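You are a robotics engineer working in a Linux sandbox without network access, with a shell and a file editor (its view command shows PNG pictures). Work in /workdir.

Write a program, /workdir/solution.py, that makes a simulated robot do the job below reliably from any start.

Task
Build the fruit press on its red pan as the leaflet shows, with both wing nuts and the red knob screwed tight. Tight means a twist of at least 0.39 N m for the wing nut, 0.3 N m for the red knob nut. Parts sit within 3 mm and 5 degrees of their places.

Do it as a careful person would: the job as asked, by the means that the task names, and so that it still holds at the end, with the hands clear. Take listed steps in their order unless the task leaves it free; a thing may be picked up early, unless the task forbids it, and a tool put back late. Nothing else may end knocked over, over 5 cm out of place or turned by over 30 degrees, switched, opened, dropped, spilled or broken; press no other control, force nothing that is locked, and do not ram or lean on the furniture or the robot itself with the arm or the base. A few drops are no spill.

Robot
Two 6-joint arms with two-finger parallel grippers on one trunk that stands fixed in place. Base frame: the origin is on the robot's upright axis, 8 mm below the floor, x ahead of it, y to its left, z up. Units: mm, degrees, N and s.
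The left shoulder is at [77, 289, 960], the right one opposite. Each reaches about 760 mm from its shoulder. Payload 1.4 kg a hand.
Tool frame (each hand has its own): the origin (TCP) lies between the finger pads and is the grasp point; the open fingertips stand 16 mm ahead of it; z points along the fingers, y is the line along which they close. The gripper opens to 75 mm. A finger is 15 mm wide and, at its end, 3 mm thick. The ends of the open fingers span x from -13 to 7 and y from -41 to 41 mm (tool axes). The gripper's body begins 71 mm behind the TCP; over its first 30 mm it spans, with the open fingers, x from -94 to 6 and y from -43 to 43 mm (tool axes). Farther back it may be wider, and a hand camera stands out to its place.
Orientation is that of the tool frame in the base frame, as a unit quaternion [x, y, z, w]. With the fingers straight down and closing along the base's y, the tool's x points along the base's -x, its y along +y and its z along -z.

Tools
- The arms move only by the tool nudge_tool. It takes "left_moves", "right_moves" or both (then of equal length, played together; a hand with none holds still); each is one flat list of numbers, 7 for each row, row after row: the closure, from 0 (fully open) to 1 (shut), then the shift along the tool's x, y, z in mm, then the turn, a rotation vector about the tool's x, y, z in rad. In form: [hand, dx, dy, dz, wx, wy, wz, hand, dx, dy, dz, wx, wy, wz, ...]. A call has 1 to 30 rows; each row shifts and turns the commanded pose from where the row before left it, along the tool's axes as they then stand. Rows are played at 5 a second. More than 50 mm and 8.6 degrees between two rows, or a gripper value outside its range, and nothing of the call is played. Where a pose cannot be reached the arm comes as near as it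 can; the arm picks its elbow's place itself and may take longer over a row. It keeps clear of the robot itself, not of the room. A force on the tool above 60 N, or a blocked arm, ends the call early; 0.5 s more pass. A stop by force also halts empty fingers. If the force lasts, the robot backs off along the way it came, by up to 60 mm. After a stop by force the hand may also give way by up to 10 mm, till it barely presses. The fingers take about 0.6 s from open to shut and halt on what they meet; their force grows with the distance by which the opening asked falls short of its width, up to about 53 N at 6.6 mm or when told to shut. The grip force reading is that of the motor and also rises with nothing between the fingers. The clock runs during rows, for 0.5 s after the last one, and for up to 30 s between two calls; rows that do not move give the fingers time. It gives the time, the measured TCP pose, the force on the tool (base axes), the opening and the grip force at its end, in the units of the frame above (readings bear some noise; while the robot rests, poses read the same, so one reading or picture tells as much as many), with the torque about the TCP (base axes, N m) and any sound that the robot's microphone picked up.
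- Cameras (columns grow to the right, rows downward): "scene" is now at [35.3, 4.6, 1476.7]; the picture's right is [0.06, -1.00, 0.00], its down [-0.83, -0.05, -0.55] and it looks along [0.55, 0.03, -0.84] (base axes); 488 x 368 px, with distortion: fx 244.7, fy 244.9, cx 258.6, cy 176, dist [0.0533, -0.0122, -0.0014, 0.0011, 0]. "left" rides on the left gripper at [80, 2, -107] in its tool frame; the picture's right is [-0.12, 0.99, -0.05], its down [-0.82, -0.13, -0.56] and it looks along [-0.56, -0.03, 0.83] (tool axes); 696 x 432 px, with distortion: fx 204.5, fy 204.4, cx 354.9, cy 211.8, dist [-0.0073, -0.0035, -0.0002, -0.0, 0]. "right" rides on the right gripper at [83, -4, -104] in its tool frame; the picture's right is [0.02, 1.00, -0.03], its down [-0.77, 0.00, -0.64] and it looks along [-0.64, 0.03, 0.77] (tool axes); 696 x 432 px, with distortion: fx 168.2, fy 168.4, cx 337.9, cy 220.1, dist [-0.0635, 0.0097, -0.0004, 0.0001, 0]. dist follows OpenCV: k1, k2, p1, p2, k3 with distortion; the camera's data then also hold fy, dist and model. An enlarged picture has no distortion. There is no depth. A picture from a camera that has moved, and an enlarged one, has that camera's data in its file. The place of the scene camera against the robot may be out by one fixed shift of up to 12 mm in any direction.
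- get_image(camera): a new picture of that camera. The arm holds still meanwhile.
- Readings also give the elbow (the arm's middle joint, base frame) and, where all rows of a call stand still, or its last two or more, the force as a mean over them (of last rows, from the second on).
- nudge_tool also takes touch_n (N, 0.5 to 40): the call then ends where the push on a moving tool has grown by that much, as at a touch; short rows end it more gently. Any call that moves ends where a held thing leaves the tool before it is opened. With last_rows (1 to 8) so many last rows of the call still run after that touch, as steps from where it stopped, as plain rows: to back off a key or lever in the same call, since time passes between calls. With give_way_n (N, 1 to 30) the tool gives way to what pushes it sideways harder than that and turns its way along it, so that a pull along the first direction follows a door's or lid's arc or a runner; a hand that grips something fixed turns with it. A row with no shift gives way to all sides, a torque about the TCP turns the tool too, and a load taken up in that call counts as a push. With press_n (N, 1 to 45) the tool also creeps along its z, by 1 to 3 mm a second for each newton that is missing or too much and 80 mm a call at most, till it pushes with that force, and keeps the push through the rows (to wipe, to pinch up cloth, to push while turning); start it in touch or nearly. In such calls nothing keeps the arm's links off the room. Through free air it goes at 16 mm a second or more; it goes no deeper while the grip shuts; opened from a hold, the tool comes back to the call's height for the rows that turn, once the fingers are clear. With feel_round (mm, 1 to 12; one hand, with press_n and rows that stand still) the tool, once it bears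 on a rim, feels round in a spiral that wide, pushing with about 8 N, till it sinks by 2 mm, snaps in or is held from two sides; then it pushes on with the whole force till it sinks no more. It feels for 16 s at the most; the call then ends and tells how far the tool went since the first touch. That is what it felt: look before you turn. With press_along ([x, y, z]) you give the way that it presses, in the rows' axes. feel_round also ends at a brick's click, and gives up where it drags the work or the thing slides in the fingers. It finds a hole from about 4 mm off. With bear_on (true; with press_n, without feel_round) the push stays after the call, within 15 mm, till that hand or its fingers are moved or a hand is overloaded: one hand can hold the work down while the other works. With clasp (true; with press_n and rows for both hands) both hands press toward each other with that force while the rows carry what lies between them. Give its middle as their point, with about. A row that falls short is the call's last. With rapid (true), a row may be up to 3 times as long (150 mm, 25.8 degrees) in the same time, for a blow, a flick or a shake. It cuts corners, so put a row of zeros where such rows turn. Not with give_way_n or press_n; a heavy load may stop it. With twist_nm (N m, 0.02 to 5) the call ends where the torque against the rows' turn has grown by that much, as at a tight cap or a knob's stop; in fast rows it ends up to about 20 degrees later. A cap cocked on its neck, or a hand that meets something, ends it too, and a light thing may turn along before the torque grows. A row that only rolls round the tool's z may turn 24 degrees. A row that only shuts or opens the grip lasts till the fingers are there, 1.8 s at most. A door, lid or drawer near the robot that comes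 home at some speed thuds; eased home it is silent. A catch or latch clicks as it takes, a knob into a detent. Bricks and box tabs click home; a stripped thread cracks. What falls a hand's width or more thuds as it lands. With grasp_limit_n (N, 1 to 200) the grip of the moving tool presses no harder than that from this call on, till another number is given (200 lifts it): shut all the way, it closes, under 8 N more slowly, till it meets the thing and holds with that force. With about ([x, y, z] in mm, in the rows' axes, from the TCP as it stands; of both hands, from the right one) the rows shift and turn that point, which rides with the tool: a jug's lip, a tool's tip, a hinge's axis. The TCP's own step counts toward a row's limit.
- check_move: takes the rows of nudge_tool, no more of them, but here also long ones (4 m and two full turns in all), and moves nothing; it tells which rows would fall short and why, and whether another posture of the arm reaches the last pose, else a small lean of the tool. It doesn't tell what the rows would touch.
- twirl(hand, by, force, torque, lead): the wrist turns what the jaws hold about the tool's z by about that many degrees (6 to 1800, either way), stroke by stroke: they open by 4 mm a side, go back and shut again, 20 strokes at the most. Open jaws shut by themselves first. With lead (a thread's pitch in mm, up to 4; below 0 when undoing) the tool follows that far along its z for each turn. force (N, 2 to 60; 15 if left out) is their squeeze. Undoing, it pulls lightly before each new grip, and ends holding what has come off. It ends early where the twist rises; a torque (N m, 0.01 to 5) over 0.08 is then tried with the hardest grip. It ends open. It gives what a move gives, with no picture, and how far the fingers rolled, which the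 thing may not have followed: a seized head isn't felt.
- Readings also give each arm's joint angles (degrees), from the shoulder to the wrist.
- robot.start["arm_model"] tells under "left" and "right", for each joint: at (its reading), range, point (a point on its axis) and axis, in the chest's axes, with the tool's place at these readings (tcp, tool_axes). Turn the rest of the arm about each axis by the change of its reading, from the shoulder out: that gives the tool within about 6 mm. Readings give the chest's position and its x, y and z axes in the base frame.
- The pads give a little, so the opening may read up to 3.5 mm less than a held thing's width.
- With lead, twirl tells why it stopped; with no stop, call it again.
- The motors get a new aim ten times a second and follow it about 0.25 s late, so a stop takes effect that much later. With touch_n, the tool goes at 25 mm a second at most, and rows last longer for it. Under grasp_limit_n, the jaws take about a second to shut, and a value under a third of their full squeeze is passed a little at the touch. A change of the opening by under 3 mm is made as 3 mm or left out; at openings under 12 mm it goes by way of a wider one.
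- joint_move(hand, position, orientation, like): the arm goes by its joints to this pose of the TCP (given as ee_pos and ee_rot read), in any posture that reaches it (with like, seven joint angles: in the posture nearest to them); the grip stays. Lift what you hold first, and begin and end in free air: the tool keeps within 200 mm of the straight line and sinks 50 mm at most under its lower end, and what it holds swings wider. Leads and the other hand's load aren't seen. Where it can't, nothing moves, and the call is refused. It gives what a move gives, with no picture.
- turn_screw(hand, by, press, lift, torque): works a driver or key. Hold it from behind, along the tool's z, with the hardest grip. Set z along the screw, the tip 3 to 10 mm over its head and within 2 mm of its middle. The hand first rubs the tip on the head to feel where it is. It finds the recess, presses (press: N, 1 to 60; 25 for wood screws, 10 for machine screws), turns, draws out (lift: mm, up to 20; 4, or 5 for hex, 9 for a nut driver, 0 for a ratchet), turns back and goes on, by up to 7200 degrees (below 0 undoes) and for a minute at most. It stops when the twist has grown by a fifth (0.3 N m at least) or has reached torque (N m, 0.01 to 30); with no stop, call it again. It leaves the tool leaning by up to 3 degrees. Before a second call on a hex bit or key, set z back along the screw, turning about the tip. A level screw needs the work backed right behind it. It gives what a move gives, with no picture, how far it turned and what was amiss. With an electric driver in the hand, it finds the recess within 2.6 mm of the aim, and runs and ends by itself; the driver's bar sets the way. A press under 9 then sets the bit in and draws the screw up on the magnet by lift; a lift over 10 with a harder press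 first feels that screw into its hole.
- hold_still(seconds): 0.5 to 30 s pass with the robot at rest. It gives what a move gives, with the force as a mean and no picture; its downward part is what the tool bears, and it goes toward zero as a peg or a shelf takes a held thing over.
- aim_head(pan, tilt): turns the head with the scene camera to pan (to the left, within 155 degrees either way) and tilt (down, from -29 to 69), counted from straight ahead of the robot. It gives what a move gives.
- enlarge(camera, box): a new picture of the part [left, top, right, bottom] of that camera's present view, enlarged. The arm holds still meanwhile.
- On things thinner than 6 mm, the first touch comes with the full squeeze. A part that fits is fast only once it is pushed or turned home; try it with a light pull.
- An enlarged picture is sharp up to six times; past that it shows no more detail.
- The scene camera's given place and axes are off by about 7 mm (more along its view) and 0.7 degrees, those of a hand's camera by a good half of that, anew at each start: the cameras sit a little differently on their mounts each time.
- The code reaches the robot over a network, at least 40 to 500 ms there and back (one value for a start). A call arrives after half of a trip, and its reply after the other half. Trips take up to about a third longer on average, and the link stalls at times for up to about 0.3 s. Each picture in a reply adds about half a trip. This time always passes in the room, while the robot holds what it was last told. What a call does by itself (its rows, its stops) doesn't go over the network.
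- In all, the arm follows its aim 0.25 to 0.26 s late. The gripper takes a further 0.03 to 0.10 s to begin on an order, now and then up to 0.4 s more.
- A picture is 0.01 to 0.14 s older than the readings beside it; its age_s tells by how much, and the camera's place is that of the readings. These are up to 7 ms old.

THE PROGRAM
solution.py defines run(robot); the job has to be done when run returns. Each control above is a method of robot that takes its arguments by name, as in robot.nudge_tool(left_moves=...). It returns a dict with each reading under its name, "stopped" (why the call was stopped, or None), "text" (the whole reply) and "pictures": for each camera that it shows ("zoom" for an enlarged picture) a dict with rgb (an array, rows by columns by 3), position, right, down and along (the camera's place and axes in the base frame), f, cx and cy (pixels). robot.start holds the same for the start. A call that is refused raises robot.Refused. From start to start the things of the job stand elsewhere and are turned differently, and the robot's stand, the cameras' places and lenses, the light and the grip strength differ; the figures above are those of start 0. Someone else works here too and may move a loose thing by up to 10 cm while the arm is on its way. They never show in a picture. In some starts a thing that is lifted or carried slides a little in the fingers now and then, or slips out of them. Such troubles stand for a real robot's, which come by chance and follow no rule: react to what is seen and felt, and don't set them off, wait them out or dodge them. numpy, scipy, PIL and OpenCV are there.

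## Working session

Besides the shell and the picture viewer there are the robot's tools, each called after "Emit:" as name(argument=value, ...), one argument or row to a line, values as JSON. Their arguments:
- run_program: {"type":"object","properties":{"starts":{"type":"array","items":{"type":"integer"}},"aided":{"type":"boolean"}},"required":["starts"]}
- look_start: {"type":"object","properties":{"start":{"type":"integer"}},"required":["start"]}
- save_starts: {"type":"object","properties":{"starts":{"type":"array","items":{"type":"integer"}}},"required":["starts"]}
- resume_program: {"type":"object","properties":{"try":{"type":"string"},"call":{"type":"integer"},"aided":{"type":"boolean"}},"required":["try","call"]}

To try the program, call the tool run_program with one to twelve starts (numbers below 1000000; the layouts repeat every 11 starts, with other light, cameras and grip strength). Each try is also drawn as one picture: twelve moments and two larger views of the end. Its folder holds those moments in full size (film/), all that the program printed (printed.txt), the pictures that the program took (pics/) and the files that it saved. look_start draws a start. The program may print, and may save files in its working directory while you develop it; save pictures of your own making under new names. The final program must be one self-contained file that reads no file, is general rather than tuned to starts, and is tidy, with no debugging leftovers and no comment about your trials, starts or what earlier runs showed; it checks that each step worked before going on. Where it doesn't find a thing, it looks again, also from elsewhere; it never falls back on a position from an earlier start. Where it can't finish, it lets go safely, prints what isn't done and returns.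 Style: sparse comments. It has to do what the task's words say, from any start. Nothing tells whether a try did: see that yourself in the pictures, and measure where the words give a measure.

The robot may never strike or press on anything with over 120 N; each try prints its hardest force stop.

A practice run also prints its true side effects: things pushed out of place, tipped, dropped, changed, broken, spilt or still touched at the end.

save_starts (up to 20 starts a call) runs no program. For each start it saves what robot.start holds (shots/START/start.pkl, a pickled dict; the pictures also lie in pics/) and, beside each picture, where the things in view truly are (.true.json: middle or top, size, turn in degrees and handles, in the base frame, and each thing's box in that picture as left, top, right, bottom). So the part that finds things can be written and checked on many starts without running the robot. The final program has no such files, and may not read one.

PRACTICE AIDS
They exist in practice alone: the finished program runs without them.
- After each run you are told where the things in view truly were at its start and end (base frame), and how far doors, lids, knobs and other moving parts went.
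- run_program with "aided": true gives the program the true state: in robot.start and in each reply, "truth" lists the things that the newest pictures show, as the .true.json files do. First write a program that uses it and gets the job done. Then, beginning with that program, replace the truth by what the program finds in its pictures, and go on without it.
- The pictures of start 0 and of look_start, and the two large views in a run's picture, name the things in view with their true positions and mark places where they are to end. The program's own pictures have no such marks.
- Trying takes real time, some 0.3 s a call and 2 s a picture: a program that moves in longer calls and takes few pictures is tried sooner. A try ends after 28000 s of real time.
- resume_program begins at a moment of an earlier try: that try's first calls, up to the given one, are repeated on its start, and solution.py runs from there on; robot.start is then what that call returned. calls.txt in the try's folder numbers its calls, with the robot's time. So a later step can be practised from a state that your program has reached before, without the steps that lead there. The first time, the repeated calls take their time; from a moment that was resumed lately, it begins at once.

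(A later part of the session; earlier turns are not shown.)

```bash
cd /workdir && cat src/fit.py src/survey.py
```

```text
EDGE = 7.0
BINS = 12


def contrast(gx, gy, nx, ny):
    across, along = gx * nx + gy * ny, gy * nx - gx * ny
    return np.maximum(np.sqrt((across ** 2).sum(axis=-1)) - np.sqrt((along ** 2).sum(axis=-1)), 0)


class Edges:
    """The edges of a view, shrunk by half octaves."""

    def __init__(self, view, level):
        shrink = 2 ** (-level / 2)
        rgb = cv2.GaussianBlur(view.rgb, (0, 0), 0.4 / shrink) if level else view.rgb
        size = tuple(int(n * shrink) for n in rgb.shape[1::-1])
        rgb = cv2.warpAffine(rgb, np.eye(2, 3) * shrink, size)
        valid = cv2.warpAffine(view.valid.astype(np.uint8), np.eye(2, 3) * shrink, size, flags=cv2.INTER_NEAREST)
        self.view = View(rgb, view.f * shrink, view.centre * shrink, view.pose, valid > 0)
        tone = cv2.GaussianBlur(np.sqrt(rgb.astype(np.float32) + 6) * 22, (0, 0), 0.8)
        self.slopes = [cv2.Scharr(tone, -1, dx, 1 - dx, scale=0.06) for dx in (1, 0)]

    @staticmethod
    def of(view, point, per_mm):
        """The edges at a scale that shows the point with no more than about per_mm pixels a millimetre."""
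        level = int(np.clip(round(2 * np.log2(view.f / max(view.project(point)[1], 30) / per_mm)), 0, 8))
        if level not in view.cache:
            view.cache[level] = Edges(view, level)
        view.cache[level].view.pose = view.pose
        return view.cache[level]

    def normals(self, points, tangents):
        uv = self.view.project(points)[0]
        way = self.view.project(points + 0.1 * tangents)[0] - uv
        return uv, unit(way[:, ::-1] * [1, -1] + 1e-9)

    def nearest(self, uv, normal, width):
        """Offset along each normal to the likeliest edge within about width pixels, and how clear that edge is."""
        offsets = np.arange(-int(4.4 * width) - 2, int(4.4 * width) + 3) / 2
        spots = uv[:, None] + offsets[:, None] * normal[:, None]
        side = (normal[:, ::-1] * [1.2, -1.2])[:, None]
        gx, gy = [sum(cv2.remap(g, (spots + k * side).astype(np.float32), None, cv2.INTER_LINEAR) for k in (-1, 0, 1)) / 3
                  for g in self.slopes]
        size = contrast(gx, gy, normal[:, 0, None, None], normal[:, 1, None, None])
        size = ndimage.convolve1d(size, [0.25, 0.5, 0.25], axis=1)
        before, here, after = size[:, :-2], size[:, 1:-1], size[:, 2:]
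        peak = (here > before) & (here >= after)
        places = offsets[1:-1] + peak * (before - after) / np.minimum(before + after - 2 * here, -1e-6) / 4
        clear = peak * here ** 2 / (here ** 2 + EDGE ** 2)
        best = np.arange(len(uv)), (clear * here ** 0.3 * np.exp(-0.5 * (places / width) ** 2)).argmax(axis=1)
        return places[best], clear[best]

    def evidence(self):
        """For each direction, how much more of an edge lies at each pixel than around it."""
        gx, gy = self.slopes
        xx, xy, yy = [cv2.GaussianBlur((a * b).sum(axis=2), (0, 0), 0.7) for a, b in ((gx, gx), (gx, gy), (gy, gy))]
        angle, size = np.arctan2(2 * xy, xx - yy) / 2, np.hypot(2 * xy, xx - yy)
        v, u = np.indices(size.shape, np.float32)
        clear = size / (size + EDGE ** 2) * ndimage.binary_erosion(self.view.valid, iterations=3)
        for k in (-1, 1):
            clear *= size >= cv2.remap(size, u + k * np.cos(angle), v + k * np.sin(angle), cv2.INTER_LINEAR)
        maps = []
        for k in range(BINS):
            own = (clear * np.clip(1.7 - np.abs(wrap(angle - k * np.pi / BINS, np.pi)) * BINS / np.pi, 0, 1)).astype(np.float32)
            near = np.minimum(3 * cv2.GaussianBlur(own, (0, 0), 1.2), 1)
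            maps.append(np.uint8(120 * (near - cv2.blur(near, (17, 17)) + 1) + 0.5))
        return maps


def visible(shape, place, view, blocks=()):
    """The points and directions of the shape's lines that the view shows, and their share of those facing it."""
    eye = apply(inv(place), view.eye)
    points, tangents = shape.outline(eye)
    facing = ~shape.hides(points, eye, -0.35)
    points, tangents = apply(place, points[facing]), tangents[facing] @ place[:3, :3].T
    uv, depth = view.project(points)
    seen = view.inside(uv, 4) & (depth > 25)
    for other, at in [*view.blocks, *blocks]:
        if seen.any():
            back = inv(at)
            seen[seen] = ~other.hides(apply(back, points[seen]), apply(back, view.eye), -0.2)
    return points[seen], tangents[seen], seen.mean() if len(seen) else 0.0


def scan(shape, places, views, cell, count=0, axes=np.eye(3)[:2], blocks=(), most=80):
    """How well the shape's lines meet edges, for each place shifted by up to count cells along both axes."""
    size = 2 * count + 1
    total = np.zeros((len(places), size, size), np.float32)
    for view in views:
        edges = Edges.of(view, places[0][:3, 3], 1.7 / cell)
        small = edges.view
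        lens = np.array([[small.f, 0, small.centre[0]], [0, small.f, small.centre[1]], [0, 0, 1]]) @ view.pose[:3, :3].T
        warp = np.c_[lens @ axes.T * cell, np.zeros(3)]
        for sheet, place in zip(total, places):
            points, tangents, share = visible(shape, place, view, blocks)
            pick = np.unique(np.linspace(0, len(points) - 1, min(len(points), most)).astype(int))
            normal = edges.normals(points[pick], tangents[pick])[1]
            bins = np.round(np.arctan2(normal[:, 1], normal[:, 0]) * BINS / np.pi).astype(int) % BINS
            votes = np.zeros((size, size), np.float32)
            for corner, k in zip((points[pick] - view.eye - count * cell * axes.sum(axis=0)) @ lens.T, bins):
                warp[:, 2] = corner
                votes += cv2.warpPerspective(edges.evidence[k], warp, (size, size), borderValue=120,
                                             flags=cv2.INTER_LINEAR | cv2.WARP_INVERSE_MAP)
            if len(pick):
                sheet += (votes / len(pick) / 120 - 1) * share
    return total / len(views)


def peaks(scores, places, cell, number, axes=np.eye(3)[:2]):
    """The best separate maxima of a scan, as scores and places."""
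    best, count = scores.max(axis=0), scores.shape[1] // 2
    rows, columns = np.nonzero(best == ndimage.maximum_filter(best, 5))
    order = np.argsort(-best[rows, columns])[:number]
    return [(best[j, i], nudged(places[scores[:, j, i].argmax()], np.r_[(np.array([i, j]) - count) * cell @ axes, 0, 0, 0]))
            for j, i in zip(rows[order], columns[order])]


class Fit(NamedTuple):
    pose: np.ndarray
    quality: float
    seen: float
    size: float


def refine(shape, place, views, spread, blocks=(), widths=(2, 1.2, 0.7, 0.4), frame=None, prior=None):
    """Fits the shape's lines to the views' edges. Spread is how far the place may stray from the prior,
    as shifts and turns in the frame's axes; a seventh number lets the size change too."""
    prior = place if prior is None else prior
    frame = pose(place[:3, 3]) if frame is None else frame
    firm = np.r_[spread, 1e-6][:7] ** -2.0
    to_frame = np.kron(np.eye(2), frame[:3, :3].T)
    size, quality, seen = 1.0, 0.0, 0.0
    for width in widths:
        sights = []
        for view in views:
            points, tangents, share = visible(shape, place, view, blocks)
            if len(points) >= 8:
                sights.append((Edges.of(view, points.mean(axis=0), 2.5 / width), apply(inv(place), points),
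                               tangents @ place[:3, :3], share))
        for _ in range(3):
            stray = np.r_[to_frame @ gap(place @ inv(prior) @ frame, frame), size - 1]
            lhs, rhs, marks = np.diag(firm), -firm * stray, []
            for edges, points, tangents, share in sights:
                points, view = apply(place, points * size), edges.view
                uv, normal = edges.normals(points, tangents @ place[:3, :3].T)
                per_mm = view.f / view.project(points)[1]
                reach = max(1.2, width * np.median(per_mm))
                offset, clear = edges.nearest(uv, normal, reach)
                push = np.c_[normal, -((uv - view.centre) * normal).sum(axis=1) / view.f] @ view.pose[:3, :3].T * per_mm[:, None]
                slope = np.c_[np.c_[push, np.cross(points - frame[:3, 3], push)] @ to_frame.T,
                              ((points - place[:3, 3]) * push).sum(axis=1)]
                weight = clear / (1 + (offset / (0.6 * reach)) ** 2) / (0.6 * reach) ** 2 * min(1, 150 / len(points))
                lhs += slope.T @ (slope * weight[:, None])
                rhs += slope.T @ (weight * offset)
                marks.append([share * np.mean(clear * np.exp(-0.5 * (offset / max(0.8, 0.5 * reach)) ** 2)), share])
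            step = np.linalg.solve(lhs, rhs)
            place = frame @ nudged(np.eye(4), step[:6]) @ inv(frame) @ place
            size += step[6]
            if marks:
                quality, seen = np.sum(marks, axis=0)
                quality /= seen
    return Fit(place, quality, seen, size)


COUNTS = {"ring": 1, "hoop": 1, "plate": 1, "beam": 1, "handle": 1, "knob": 1, "nut": 2, "stave": 8,
          "long sleeve": 2, "short sleeve": 2}
ALIKE = [["ring", "hoop"], ["plate"], ["beam"], ["handle"], ["knob"], ["nut"], ["stave"], ["long sleeve", "short sleeve"]]
BENCH = np.array([[150, -640], [870, 620]])
LEVEL = np.array([8, 8, 2, 0.004, 0.004, 0.3])
PLINTH = Shape(10)
PLINTH.solid(oblong(-300, 0, -425, 425, -60), oblong(-300, 0, -425, 425, 0))
PLINTH.lines(*[np.array([[0, y, 0], [0, y, -60]]) for y in (-400, 400)])


def turns(kind, step):
    """Yaws that tell a part's attitudes apart."""
    return np.arange(0, 2 * np.pi / SYMMETRY[kind] - 1e-6, np.radians(step)) if kind in SYMMETRY else [0.0]


def best_views(views, point, radius, number):
    """The views that show the place around the point best, from different sides."""
    probes = point + np.vstack([polygon(radius, 15, 8), polygon(radius / 2, 40, 4)])
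    worth = []
    for view in views:
        uv, depth = view.project(probes)
        seen = view.inside(uv) & (depth > 30)
        for other, at in view.blocks:
            if seen.any():
                seen &= ~other.hides(apply(inv(at), probes), apply(inv(at), view.eye), 0)
        worth.append(seen.mean() ** 2 * min(1.5, view.f / np.linalg.norm(view.eye - point)))
    worth, ways, chosen = np.array(worth), unit([view.eye - point for view in views]), []
    while len(chosen) < number and worth.max() > 0.06:
        k = worth.argmax()
        chosen.append(views[k])
        worth *= np.clip(np.linalg.norm(ways - ways[k], axis=1) / 0.5, 0, 1)
    return chosen


class Thing:
    def __init__(self, kind, shape, place):
        self.kind, self.shape, self.pose = kind, shape, place
        self.seat = None

    @property
    def at(self):
        return self.pose[:3, 3]

    def corners(self):
        return apply(self.pose, self.shape.corners)


class World:
    """The parts, and the table that they stand on."""

    def __init__(self):
        self.things, self.shapes, self.size, self.table = [], dict(SHAPES), 1.0, 742.0
        self.clutter, self.flats, self.plinth = np.zeros((0, 3)), np.zeros((0, 3)), pose([154, 0, 857])

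    @property
    def pan(self):
        return self.things[0]

    def of(self, kind):
        return [thing for thing in self.things if thing.kind == kind]

    def blocks(self, *but):
        return [(thing.shape, thing.pose) for thing in self.things if thing not in but]

    def built(self):
        return [thing for thing in self.things if thing is self.pan or thing.seat]

    def press(self):
        """The pan and what has been put on it, as one shape in the pan's frame."""
        shape = Shape()
        for thing in self.built():
            shape.add(thing.shape, inv(self.pan.pose) @ thing.pose)
        return shape

    def move_press(self, place):
        change = place @ inv(self.pan.pose)
        for thing in self.built():
            thing.pose = change @ thing.pose

    def resize(self, size):
        self.size = size
        self.shapes = {kind: shape.scaled(size) for kind, shape in SHAPES.items()}
        for thing in self.things:
            thing.shape = self.shapes[thing.kind]

    def rest(self, kind):
        """Heights above the table at which a part may stand."""
        return {"pan": [PAN_FLOOR * self.size], "beam": [12.2 * self.size]}.get(kind, [TRAY, 0.0])

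    def overlaps(self, kind, place):
        core = self.shapes[kind].core
        return any(np.mean(thing.shape.distance(apply(inv(thing.pose) @ place, core)) < 1) > 0.05
                   for thing in self.things if np.linalg.norm(thing.at - place[:3, 3]) < 250)

    def proposals(self, kind, views, area, heights, number):
        """Likely places of a part within the area, the best first."""
        shape, found = self.shapes[kind], []
        radius = np.linalg.norm(shape.corners[:, :2], axis=1).max()
        cell = 4.0 if kind == "pan" else 3.0 if radius > 80 else 2.0
        counts = np.ceil((area[1] - area[0]) / (90 * cell)).astype(int)
        tile = (area[1] - area[0]) / counts
        for index in np.ndindex(*counts):
            middle = np.r_[area[0] + tile * (np.array(index) + 0.5), self.table]
            own = best_views(views, middle, 0.4 * tile.max(), 2 if radius > 40 else 4)
            places = [upright(middle + UP * z, yaw) for z in heights
                      for yaw in turns(kind, min(12, np.degrees(1.8 * cell / radius)))]
            if own:
                scores = scan(shape, places, own, cell, int(tile.max() / 2 / cell) + 2, most=60)
                found += peaks(scores, places, cell, number)
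        free = (place for _, place in sorted(found, key=lambda f: -f[0]) if not self.overlaps(kind, place))
        return list(itertools.islice(free, number))

    def pin_down(self, kind, place, views, but=None):
        """Fits a part that stands near the place."""
        shape = self.shapes[kind]
        blocks = [block for block in self.blocks(but) if np.linalg.norm(block[1][:3, 3] - place[:3, 3]) < 250]
        views = best_views(views, place[:3, 3], 0.6 * np.abs(shape.corners[:, :2]).max(), 6)
        if not views:
            return Fit(place, 0.0, 0.0, 1.0)
        radius = np.linalg.norm(shape.corners[:, :2], axis=1).max()
        yaws = yaw_of(place) + (np.arange(-2, 3) * 2 / radius if kind in SYMMETRY else np.zeros(1))
        places = [upright([*place[:2, 3], self.table + z], yaw) for z in self.rest(kind) for yaw in yaws]
        start = peaks(scan(shape, places, views[:4], 1.3, 6, blocks=blocks), places, 1.3, 1)[0][1]
        return refine(shape, start, views, LEVEL, blocks, (2, 1.2, 0.7))

    def find(self, kinds, views, area, least, spare=5):
        """Adds the missing parts of these kinds, as far as the views show them."""
        missing = lambda kind: COUNTS[kind] - len(self.of(kind))
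        fits = [(kind, self.pin_down(kind, place, views)) for kind in kinds if missing(kind)
                for place in self.proposals(kind, views, area, [np.mean(self.rest(kind))], 2 * missing(kind) + spare)]
        while fits := [(kind, fit) for kind, fit in fits if missing(kind) and not self.overlaps(kind, fit.pose)]:
            kind, best = max(fits, key=lambda f: merit(f[1]))
            if merit(best) < least:
                return
            thing = Thing(kind, self.shapes[kind], best.pose)
            thing.fit = best
            self.things.append(thing)
            fits = [(kind, self.pin_down(kind, fit.pose, views) if np.linalg.norm(fit.pose[:3, 3] - thing.at) < 70 else fit)
                    for kind, fit in fits if not self.overlaps(kind, fit.pose)]
            thing.rest = max((merit(f) for k, f in fits if k == thing.kind), default=0)

    def find_plinth(self, views):
        """The front edge of the robot's own stand, which may overhang the table."""
        axes = np.eye(3)[::2]
        place = peaks(scan(PLINTH, [self.plinth], views, 3, 7, axes), [self.plinth], 3, 1, axes)[0][1]
        self.plinth = refine(PLINTH, place, views, [5, 0.01, 5, 0.01, 0.0001, 0.01], widths=(3, 2)).pose

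    def find_pan(self, scene, views):
        """The pan gives the table's height and the size of all parts."""
        best = None
        for place in self.proposals("pan", [scene], BENCH, [5, 17, 35], 3):
            fit = refine(SHAPES["pan"], place, [scene], [10, 10, 30, 0.01, 0.01, 0.2], widths=(6, 4, 2.5, 1.5))
            best = fit if best is None or fit.quality > best.quality else best
        own = best_views(views, best.pose[:3, 3], 70, 10)
        trials = [(size, pose(scene.eye + size * (best.pose[:3, 3] - scene.eye), best.pose[:3, :3]))
                  for size in np.arange(0.91, 1.11, 0.005)]
        size, place = max(trials, key=lambda t: scan(SHAPES["pan"].scaled(t[0]), [t[1]], own, 3.0).item())
        for widths in (3, 2), (1.2, 0.7):
            fit = refine(SHAPES["pan"].scaled(size), place, own, [5, 5, 5, 0.02, 0.02, 0.05, 0.02], widths=widths)
            size, place = size * fit.size, fit.pose
        if fit.quality < 0.25:
            raise Trouble("the pan is not in sight")
        self.resize(size)
        self.things.append(Thing("pan", self.shapes["pan"], place))
        self.things[0].fit = fit
        self.things[0].rest = 0
        self.table = place[2, 3] - PAN_FLOOR * size

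    def level(self, views):
        """Refits what has been found, and gives the change of frame that makes the table level."""
        rows, wanted, weights, sizes = [], [], [], []
        for thing in self.things:
            radius = np.abs(thing.shape.corners).max()
            own = best_views(views, thing.at, 0.6 * radius, 10)
            fit = refine(thing.shape, thing.pose, own, [3, 3, 5, 0.02, 0.02, 0.05, 0.01], self.blocks(thing), (2, 1.2, 0.7))
            thing.pose = fit.pose
            if radius > 90:
                sizes.append(fit.size)
            normal = fit.pose[:3, 2]
            rows += [[1, *(thing.at[:2] - [450, 0])], [0, 1, 0], [0, 0, 1]]
            wanted += [thing.at[2] - self.rest(thing.kind)[0], -normal[0], -normal[1]]
            weights += [1 / 0.6, radius / 0.6, radius / 0.6]
        rows, wanted, weights = np.array(rows), np.array(wanted), np.array(weights)
        trust = weights
        for _ in range(8):
            plane = np.linalg.lstsq(rows * trust[:, None], wanted * trust, rcond=None)[0]
            trust = weights / np.hypot(1, weights * (rows @ plane - wanted))
        self.resid = (rows @ plane - wanted) * weights, sizes
        self.resize(self.size * np.median(sizes))
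        self.table = plane[0]
        pivot = pose([450, 0, plane[0]])
        change = nudged(pivot, np.array([0, 0, 0, -plane[2], plane[1], 0])) @ inv(pivot)
        for thing in self.things:
            thing.pose = upright(apply(change, thing.at), yaw_of(change @ thing.pose))
        for view in views:
            view.rebase(change)
        self.clutter, self.plinth = apply(change, self.clutter), change @ self.plinth
        return change

    def tidy(self):
        """Keeps those points of the clutter that belong to something else that stands on the table."""
        points = self.clutter[(self.clutter[:, 2] > self.table + 16) & (self.clutter[:, 0] > 250)]
        for thing in self.things:
            points = points[thing.shape.distance(apply(inv(thing.pose), points)) > 20]
        self.clutter = points[(norm(points[:, None] - points) < 45).sum(axis=1) >= 4]

    def find_flats(self, scene):
        """Bare patches of table or tray among the parts."""
        grid = np.moveaxis(np.mgrid[BENCH[0, 0]:BENCH[1, 0], BENCH[0, 1]:BENCH[1, 1]], 0, -1)
        uv = scene.project(np.dstack([grid, np.full(grid.shape[:2], self.table + 2)]))[0]
        plan = cv2.remap(scene.rgb, uv.astype(np.float32), None, cv2.INTER_LINEAR)
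        plan = cv2.GaussianBlur(np.log(plan.astype(np.float32) + 20), (0, 0), 1.5)
        rough = np.hypot(*[norm(slope) for slope in np.gradient(plan, axis=(0, 1))]) > 0.045
        among = np.zeros(rough.shape, np.uint8)
        outline = cv2.convexHull(np.int32([thing.at[1::-1] - BENCH[0, ::-1] for thing in self.things]))
        cv2.fillConvexPoly(among, outline, 1)
        cv2.fillConvexPoly(among, cv2.convexHull(np.int32(self.pan.corners()[:, 1::-1] - BENCH[0, ::-1])), 0)
        flat = (ndimage.distance_transform_edt(scene.inside(uv) & ~rough) > 21) & (among > 0) & (grid % 6 == 0).all(axis=2)
        green = plan[..., 1] - plan[..., 0]
        tray = green[tuple(np.int32(self.of("hoop")[0].at[:2] - BENCH[0]))]
        on_tray = green[flat] > (tray + np.percentile(green[flat], 20)) / 2
        self.flats = np.vstack([np.c_[grid[flat], self.table + TRAY * on_tray], self.of("plate")[0].at])


def merit(fit):
    return fit.quality * fit.seen / (fit.seen + 0.5)
```

```bash
cd /workdir && cat src/plan.py
```

```text
CELL, CORNER, CELLS = 1.5, np.array([-90.0, -750.0]), np.array([720, 1000])
MARGINS = [1.5, 3, 4.5, 7.5, 12, 18, 30, 42]
CRAMP = np.array([12, 5, 2.2, 0.7, 0])
PAD = np.array([-0.75, 0, 9.1])
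LEDGE, DETOUR = 16.0, 4.0
TILTS = np.radians(np.arange(-30, 91, 7.5))


class Relief:
    """The heights of everything on the table, widened by each of the margins."""

    def __init__(self, world, but=None, bare=None, more=()):
        heights, ledges = (np.full(CELLS, world.table + z, np.float32) for z in (TRAY, LEDGE))
        if bare is not None:
            corners = apply(bare, but.shape.corners)
            middle, radius = cv2.minEnclosingCircle(self.cells(corners)[:, ::-1].astype(np.float32))
            for ground in heights, ledges:
                cv2.circle(ground, np.int32(middle), int(radius + 22 / CELL), corners[:, 2].min(), -1)
        for point in world.clutter[np.argsort(world.clutter[:, 2])]:
            cv2.circle(heights, self.cells(point)[::-1], int(14 / CELL), point[2] + 4, -1)
        for shape, place in [(PLINTH, world.plinth), *world.blocks(but), *more]:
            for solid in shape.solids:
                self.stamp(heights, solid, place)
        self.maps = []
        for step in np.diff([0, *MARGINS]) / CELL:
            disc = norm(np.moveaxis(np.mgrid[-step:step + 1, -step:step + 1], 0, -1)) < step + 0.3
            heights = cv2.dilate(heights, disc.astype(np.uint8))
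            self.maps.append(heights.ravel())
            heights = np.maximum(heights, ledges)

    @staticmethod
    def cells(points):
        return np.clip(((points[..., :2] - CORNER) / CELL + 0.5).astype(np.int32), 0, CELLS - 1)

    def stamp(self, heights, solid, place):
        cells = self.cells(apply(place, solid.corners))
        window = tuple(slice(a, b + 1) for a, b in zip(cells.min(axis=0), cells.max(axis=0)))
        planes = solid.planes @ inv(place)
        rise = np.where(np.abs(planes[:, 2]) < 1e-4, 1e-4, planes[:, 2])
        z = (0.4 - (np.moveaxis(np.mgrid[window], 0, -1) * CELL + CORNER) @ planes[:, :2].T - planes[:, 3]) / rise
        top, bottom = z[..., rise > 0].min(axis=-1), z[..., rise < 0].max(axis=-1)
        heights[window] = np.maximum(heights[window], np.where(top > bottom, top - 0.4, 0))

    def excess(self, points, levels):
        """For each level of margin, how far each set of points must rise to be clear."""
        cells = self.cells(points) @ [CELLS[1], 1]
        return np.array([(self.maps[level][cells] - points[..., 2]).max(axis=-1) for level in levels])

    def lift(self, arm, tools, points, levels):
        """The same for tool poses, with points that ride on the tool, and with the arm."""
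        placed = points @ np.swapaxes(tools[:, :3, :3], 1, 2) + tools[:, None, :3, 3]
        return np.maximum(self.excess(placed, levels) + 1.5, self.excess(arm.links(tools), [-1]) + 44)


def hand_points(arm, opening):
    return np.vstack([arm.palm.skin] + [apply(at, shape.skin) for shape, at in jaws(np.eye(4), opening)])


def ajar(width):
    return max(width + 6, 12.5)


class Grasp(NamedTuple):
    """The tool in the part's frame once the jaws have shut, and before that, as they may turn the part."""
    tool: np.ndarray
    width: float
    approach: np.ndarray
    opening: float
    cost: float


class Hold(NamedTuple):
    """Where to pinch a part: the height of the fingertips, the width there, and the hand's azimuth in degrees."""
    low: float
    width: float
    cost: float = 0.0
    azimuth: float = 0.0
    at: tuple = (0, 0)
    twist: float = 0.0


def band_holds(radius, width, depths):
    return [Hold(low, width, cost + abs(along) / 10, flat + side, turned([radius, along, 0], np.radians(flat))[:2])
            for flat in (45, 90, 135) for side in (-90, 90) for along in (-9, 0, 9) for low, cost in depths]


def stave_holds(low, cost):
    return ([Hold(low, 11, cost + abs(x) / 8, at=(x, 0)) for x in (-7, 0, 7)] +
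            [Hold(low, 11, cost + 1 + abs(twist) / 7, twist=twist) for twist in (-36, -24, -12, 12, 24, 36)] +
            [Hold(low, 32, cost + 0.5 + abs(skew) / 7, 90 + skew) for skew in (-34, -19, 0, 19, 34)])


HOLDS = {
    "ring": band_holds(52.2, 17.6, [(4, 0)]),
    "hoop": band_holds(60.55, 2.7, [(6, 0), (8, 0.7)]),
    "stave": stave_holds(72, 0) + stave_holds(80, 1) + [Hold(84, 11, 3), Hold(84, 32, 3, 90)],
    "long sleeve": [Hold(40, 17.5), Hold(47, 17.5, 0.7)],
    "short sleeve": [Hold(21, 17.5), Hold(28, 17.5, 0.7)],
    "plate": [Hold(100, 20.4), Hold(106, 20.4, 1)],
    "beam": [Hold(70, 11), Hold(70, 11, 0, 90), Hold(5, 31.4, 1)],
    "nut": [Hold(3, 18.8, abs(skew) / 9, skew) for skew in (-17, 0, 17)] +
           [Hold(10, 42, 3 + abs(skew) / 9, 90 + skew) for skew in (-15, 0, 15)],
    "handle": [Hold(2.6, 8.2, 0, azimuth, (24, 0)) for azimuth in (0, 180)],
    "knob": [Hold(5, 29.5)],
}


def grasps(holds, size):
    found = []
    for hold, tilt in itertools.product(holds, TILTS):
        axes = leaning(np.radians(hold.azimuth), tilt)
        pad = np.r_[hold.at, hold.low] * size + UP * 6.4 * (np.cos(tilt) + abs(np.sin(tilt)))
        tool, width = pose(pad - axes @ PAD, axes), hold.width * size
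        found.append(Grasp(tool, width, upright([0, 0, 0], np.radians(hold.twist)) @ tool,
                           max(width + 11, 16) + 0.5 * abs(hold.twist), hold.cost + 1.5 * tilt ** 2))
    return found


def twins(kind, shape):
    """The turns that leave a part looking the same."""
    count = SYMMETRY.get(kind, 24)
    spins = upright([0, 0, 0], np.arange(count) * 2 * np.pi / count)
    if kind in ("stave", "long sleeve", "short sleeve"):
        return np.vstack([spins, spins @ pose(UP * shape.corners[:, 2].max(), rot_x(np.pi))])
    return spins


def rate(arm, relief, tools, opening, rise, drop=0.0):
    """What it costs to come straight down by rise to each tool pose, and how far above it to let go."""
    cost, short = np.full(len(tools), np.inf), np.zeros(len(tools))
    margin = np.minimum(arm.margin(tools), arm.margin(raised(tools, rise)) + 3)
    usable = np.flatnonzero((margin > 3) & (tools[:, 2, 2] < 0.1))
    points = hand_points(arm, opening)
    for some in np.array_split(usable, len(usable) // 100 + 1):
        lift = relief.lift(arm, tools[some], points, range(len(CRAMP))).clip(0)
        price = np.where(lift > drop, np.inf, CRAMP[:, None] + 3 * lift / (drop + 3))
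        cost[some] = price.min(axis=0) + (18 - margin[some]).clip(0) ** 2 / 45
        short[some] = lift[price.argmin(axis=0), np.arange(len(some))]
    return cost, short


class Reach(NamedTuple):
    """For each of a list of grasps, the best way for an arm to hold a part at one place."""
    cost: np.ndarray
    part: np.ndarray
    short: np.ndarray


def reach(arm, relief, places, tools, openings, rise, drop=0.0):
    tools, openings = np.array(tools), np.array(openings)
    best = Reach(np.zeros(len(tools)), np.zeros(tools.shape), np.zeros(len(tools)))
    for opening in np.unique(openings):
        some = np.flatnonzero(openings == opening)
        rated = rate(arm, relief, (places @ tools[some, None]).reshape(-1, 4, 4), opening, rise, drop)
        cost, short = np.reshape(rated, (2, len(some), -1))
        pick = np.arange(len(some)), cost.argmin(axis=1)
        best.cost[some], best.part[some], best.short[some] = cost[pick], places[pick[1]], short[pick]
    return best


class Move(NamedTuple):
    cost: float
    arm: Arm
    thing: Thing
    grasp: Grasp
    source: np.ndarray
    target: np.ndarray
    short: float


class Planner:
    """Chooses arm, grasp and part for one kind of part."""

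    def __init__(self, rig, world, kind):
        self.arms, self.world = list(rig.arms.values()), world
        self.grasps, self.twins = grasps(HOLDS[kind], world.size), twins(kind, world.shapes[kind])

    def picks(self, relief, place):
        return {arm: reach(arm, relief, place @ self.twins, [g.approach for g in self.grasps],
                           [g.opening for g in self.grasps], 35) for arm in self.arms}

    def puts(self, relief, place, entry=20.0, drop=0.0):
        return {arm: reach(arm, relief, place @ self.twins, [g.tool for g in self.grasps],
                           [ajar(g.width) for g in self.grasps], entry + 15, drop) for arm in self.arms}

    def join(self, thing, picks, puts):
        total = np.array([picks[arm].cost + puts[arm].cost + [g.cost for g in self.grasps] for arm in self.arms])
        which, k = np.unravel_index(total.argmin(), total.shape)
        arm = self.arms[which]
        return Move(total.min(), arm, thing, self.grasps[k], picks[arm].part[k], puts[arm].part[k], puts[arm].short[k])

    def stops(self, thing):
        """Free places where a part could be stood, each with the relief to judge it by."""
        for spot in free_spots(self.world, thing):
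            relief = Relief(self.world, thing, pose(spot))
            for yaw in turns(thing.kind, 22.5):
                yield relief, upright(spot, yaw)

    def next_move(self, things, seat):
        """The best move towards the seat, and whether it ends there or at a stop where the grasp is changed."""
        puts = self.puts(Relief(self.world), self.world.pan.pose @ seat.place, seat.entry, seat.drop)
        picks = {thing: self.picks(Relief(self.world, thing, thing.pose), thing.pose) for thing in things}
        best = min((self.join(thing, picks[thing], puts) for thing in things), key=lambda move: move.cost)
        cost, direct = best.cost, True
        if cost > DETOUR + 3:
            thing = min(things, key=lambda t: min((r.cost + [g.cost for g in self.grasps]).min() for r in picks[t].values()))
            for relief, place in self.stops(thing):
                first = self.join(thing, picks[thing], self.puts(relief, place))
                total = first.cost + DETOUR
                if total < cost and (total := total + self.join(thing, self.picks(relief, place), puts).cost) < cost:
                    best, cost, direct = first, total, False
        if not np.isfinite(cost):
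            raise Trouble(f"no arm can bring a {seat.kind} to its place")
        return best, direct

    def order(self, group):
        """The seats in an order that leaves room for the fingers: the reverse of taking the easiest out first."""
        world, order = self.world, []
        standing = {Thing(seat.kind, world.shapes[seat.kind], world.pan.pose @ seat.place): seat for seat in group}

        def effort(thing):
            relief = Relief(world, more=[(other.shape, other.pose) for other in standing if other is not thing])
            puts = self.puts(relief, thing.pose, standing[thing].entry, standing[thing].drop)
            return min((r.cost + [g.cost for g in self.grasps]).min() for r in puts.values())

        while standing:
            order.insert(0, standing.pop(min(standing, key=effort)))
        return order


def free_spots(world, thing):
    """A few flat places, well apart and near the pan, with room for the part."""
    footprint = np.vstack([polygon(r, 0, 16) for r in np.linspace(0, norm(thing.shape.corners[:, :2]).max(), 5)])
    spots = world.flats[np.argsort(norm(world.flats - world.pan.at * [0.8, 0.3, 1]))]
    crowded = Relief(world, thing).excess((spots * [1, 1, 0] + UP * (world.table + LEDGE + 1))[:, None] + footprint, [6])[0] > 0
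    chosen = []
    for spot in spots[~crowded]:
        if all(norm(spot - other) > 70 for other in chosen):
            chosen.append(spot)
    return chosen[:7]


def drawn_in(arm, tools):
    """The nearest poses that the arm can reach."""
    q = arm.posture(tools)[0]
    q += np.outer((JOINT_LOW[2] + arm.offset[2] - q[:, 2]).clip(0), [0, -0.5, 1, -0.5, 0, 0])
    return arm.base @ fk(arm.hand, q.clip(JOINT_LOW + arm.offset, JOINT_HIGH + arm.offset))


def route(arm, relief, start, end, points, level=5):
    """Rows that go up from one tool pose, over everything, and down to another."""
    columns = []
    for tool in start, end:
        stack = drawn_in(arm, raised(tool, np.arange(0, 330, 15)))
        tight, free = relief.lift(arm, stack, points, [0, level])
        blocked = (tight > 0) & (norm(stack[:, :2, 3] - tool[:2, 3]) > 1.5)
        stack = stack[:np.argmax(np.r_[False, blocked[1:], True])]
        columns.append([stack[:k + 1] for k in np.flatnonzero(free[:len(stack)] < -1.5 * level)[::-1][::2]])
    detours = [(a, b, bow) for a, b in itertools.product(*columns) for bow in (0, 0.15, 0.3, 0.5)]
    along = np.linspace(0, 1, 45)[:, None]
    for up, down, bow in sorted(detours, key=lambda d: len(d[0]) + len(d[1]) + 20 * d[2]):
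        hump = np.array([0, -bow, bow / 3, 0, 0, 0])
        path = lambda a, b, s: a + s * (b - a) + 4 * s * (1 - s) * hump
        tools = arm.base @ fk(arm.hand, path(arm.posture(up[-1])[0], arm.posture(down[-1])[0], along))
        if relief.lift(arm, tools, points, [level]).max() < -1.5 * level:
            up, down = [np.array([arm.joints_for(tool) for tool in column]) for column in ([start, *up[1:]], [end, *down[1:]])]
            return arm.through(up) + arm.rows(functools.partial(path, up[-1], down[-1])) + arm.through(down[::-1])
    if level > 2:
        return route(arm, relief, start, end, points, level - 1)
    raise Trouble("there is no clear way for the arm")


def lookout(arm, world):
    """A tool pose to one side, above everything, from which the hand's camera sees the press."""
    press = world.pan.at + 90 * UP
    spots = [[x, np.clip(press[1] - SIDE[arm.hand] * aside, -600, 600), world.table + 310]
             for x in (240, 290, 340) for aside in (380, 440)]
    tools = np.array([pose(spot, leaning(SIDE[arm.hand] * azimuth, tilt)) for spot in spots
                      for azimuth in np.radians(np.arange(10, 90, 8)) for tilt in np.radians([35, 43, 51, 59])])
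    seen = unit((inv(tools) @ np.r_[press, 1])[:, :3] - arm.mount[:3, 3])
    return tools[np.argmin(norm(seen - unit([-0.35, 0, 1])) + (10 - arm.margin(tools)).clip(0))]


class Seat(NamedTuple):
    """Where a part belongs in the pan's frame, how far above that it enters, and from how high it may be let go."""
    kind: str
    place: np.ndarray
    entry: float
    drop: float


def seats(size):
    def seat(kind, x, z, top, drop, turn=0.0, yaw=0.0):
        return Seat(kind, upright([0, 0, 0], turn) @ upright([x * size, 0, z * size], yaw), (top - z) * size, drop)

    return [[seat("ring", 0, 0, ROD_TOP, 6)],
            [seat("stave", 52.2, 3, 16.3, 6, k * np.pi / 4, np.pi / 2) for k in range(8)],
            [seat("long sleeve", x, 10.3, ROD_TOP, 45) for x in (-ROD, ROD)],
            [seat("hoop", 0, 70.7, ROD_TOP, 23)],
            [seat("plate", 0, 0, 96, 3)],
            [seat("short sleeve", x, 86.7, ROD_TOP, 10) for x in (-ROD, ROD)],
            [seat("beam", 0, 128.2, ROD_TOP, 3)],
            [seat("nut", x, 142.2, ROD_TOP, 0) for x in (-ROD, ROD)],
            [seat("handle", 0, 196.5, 220.2, 2)],
            [seat("knob", 0, 208.9, 220.2, 0)]]
```

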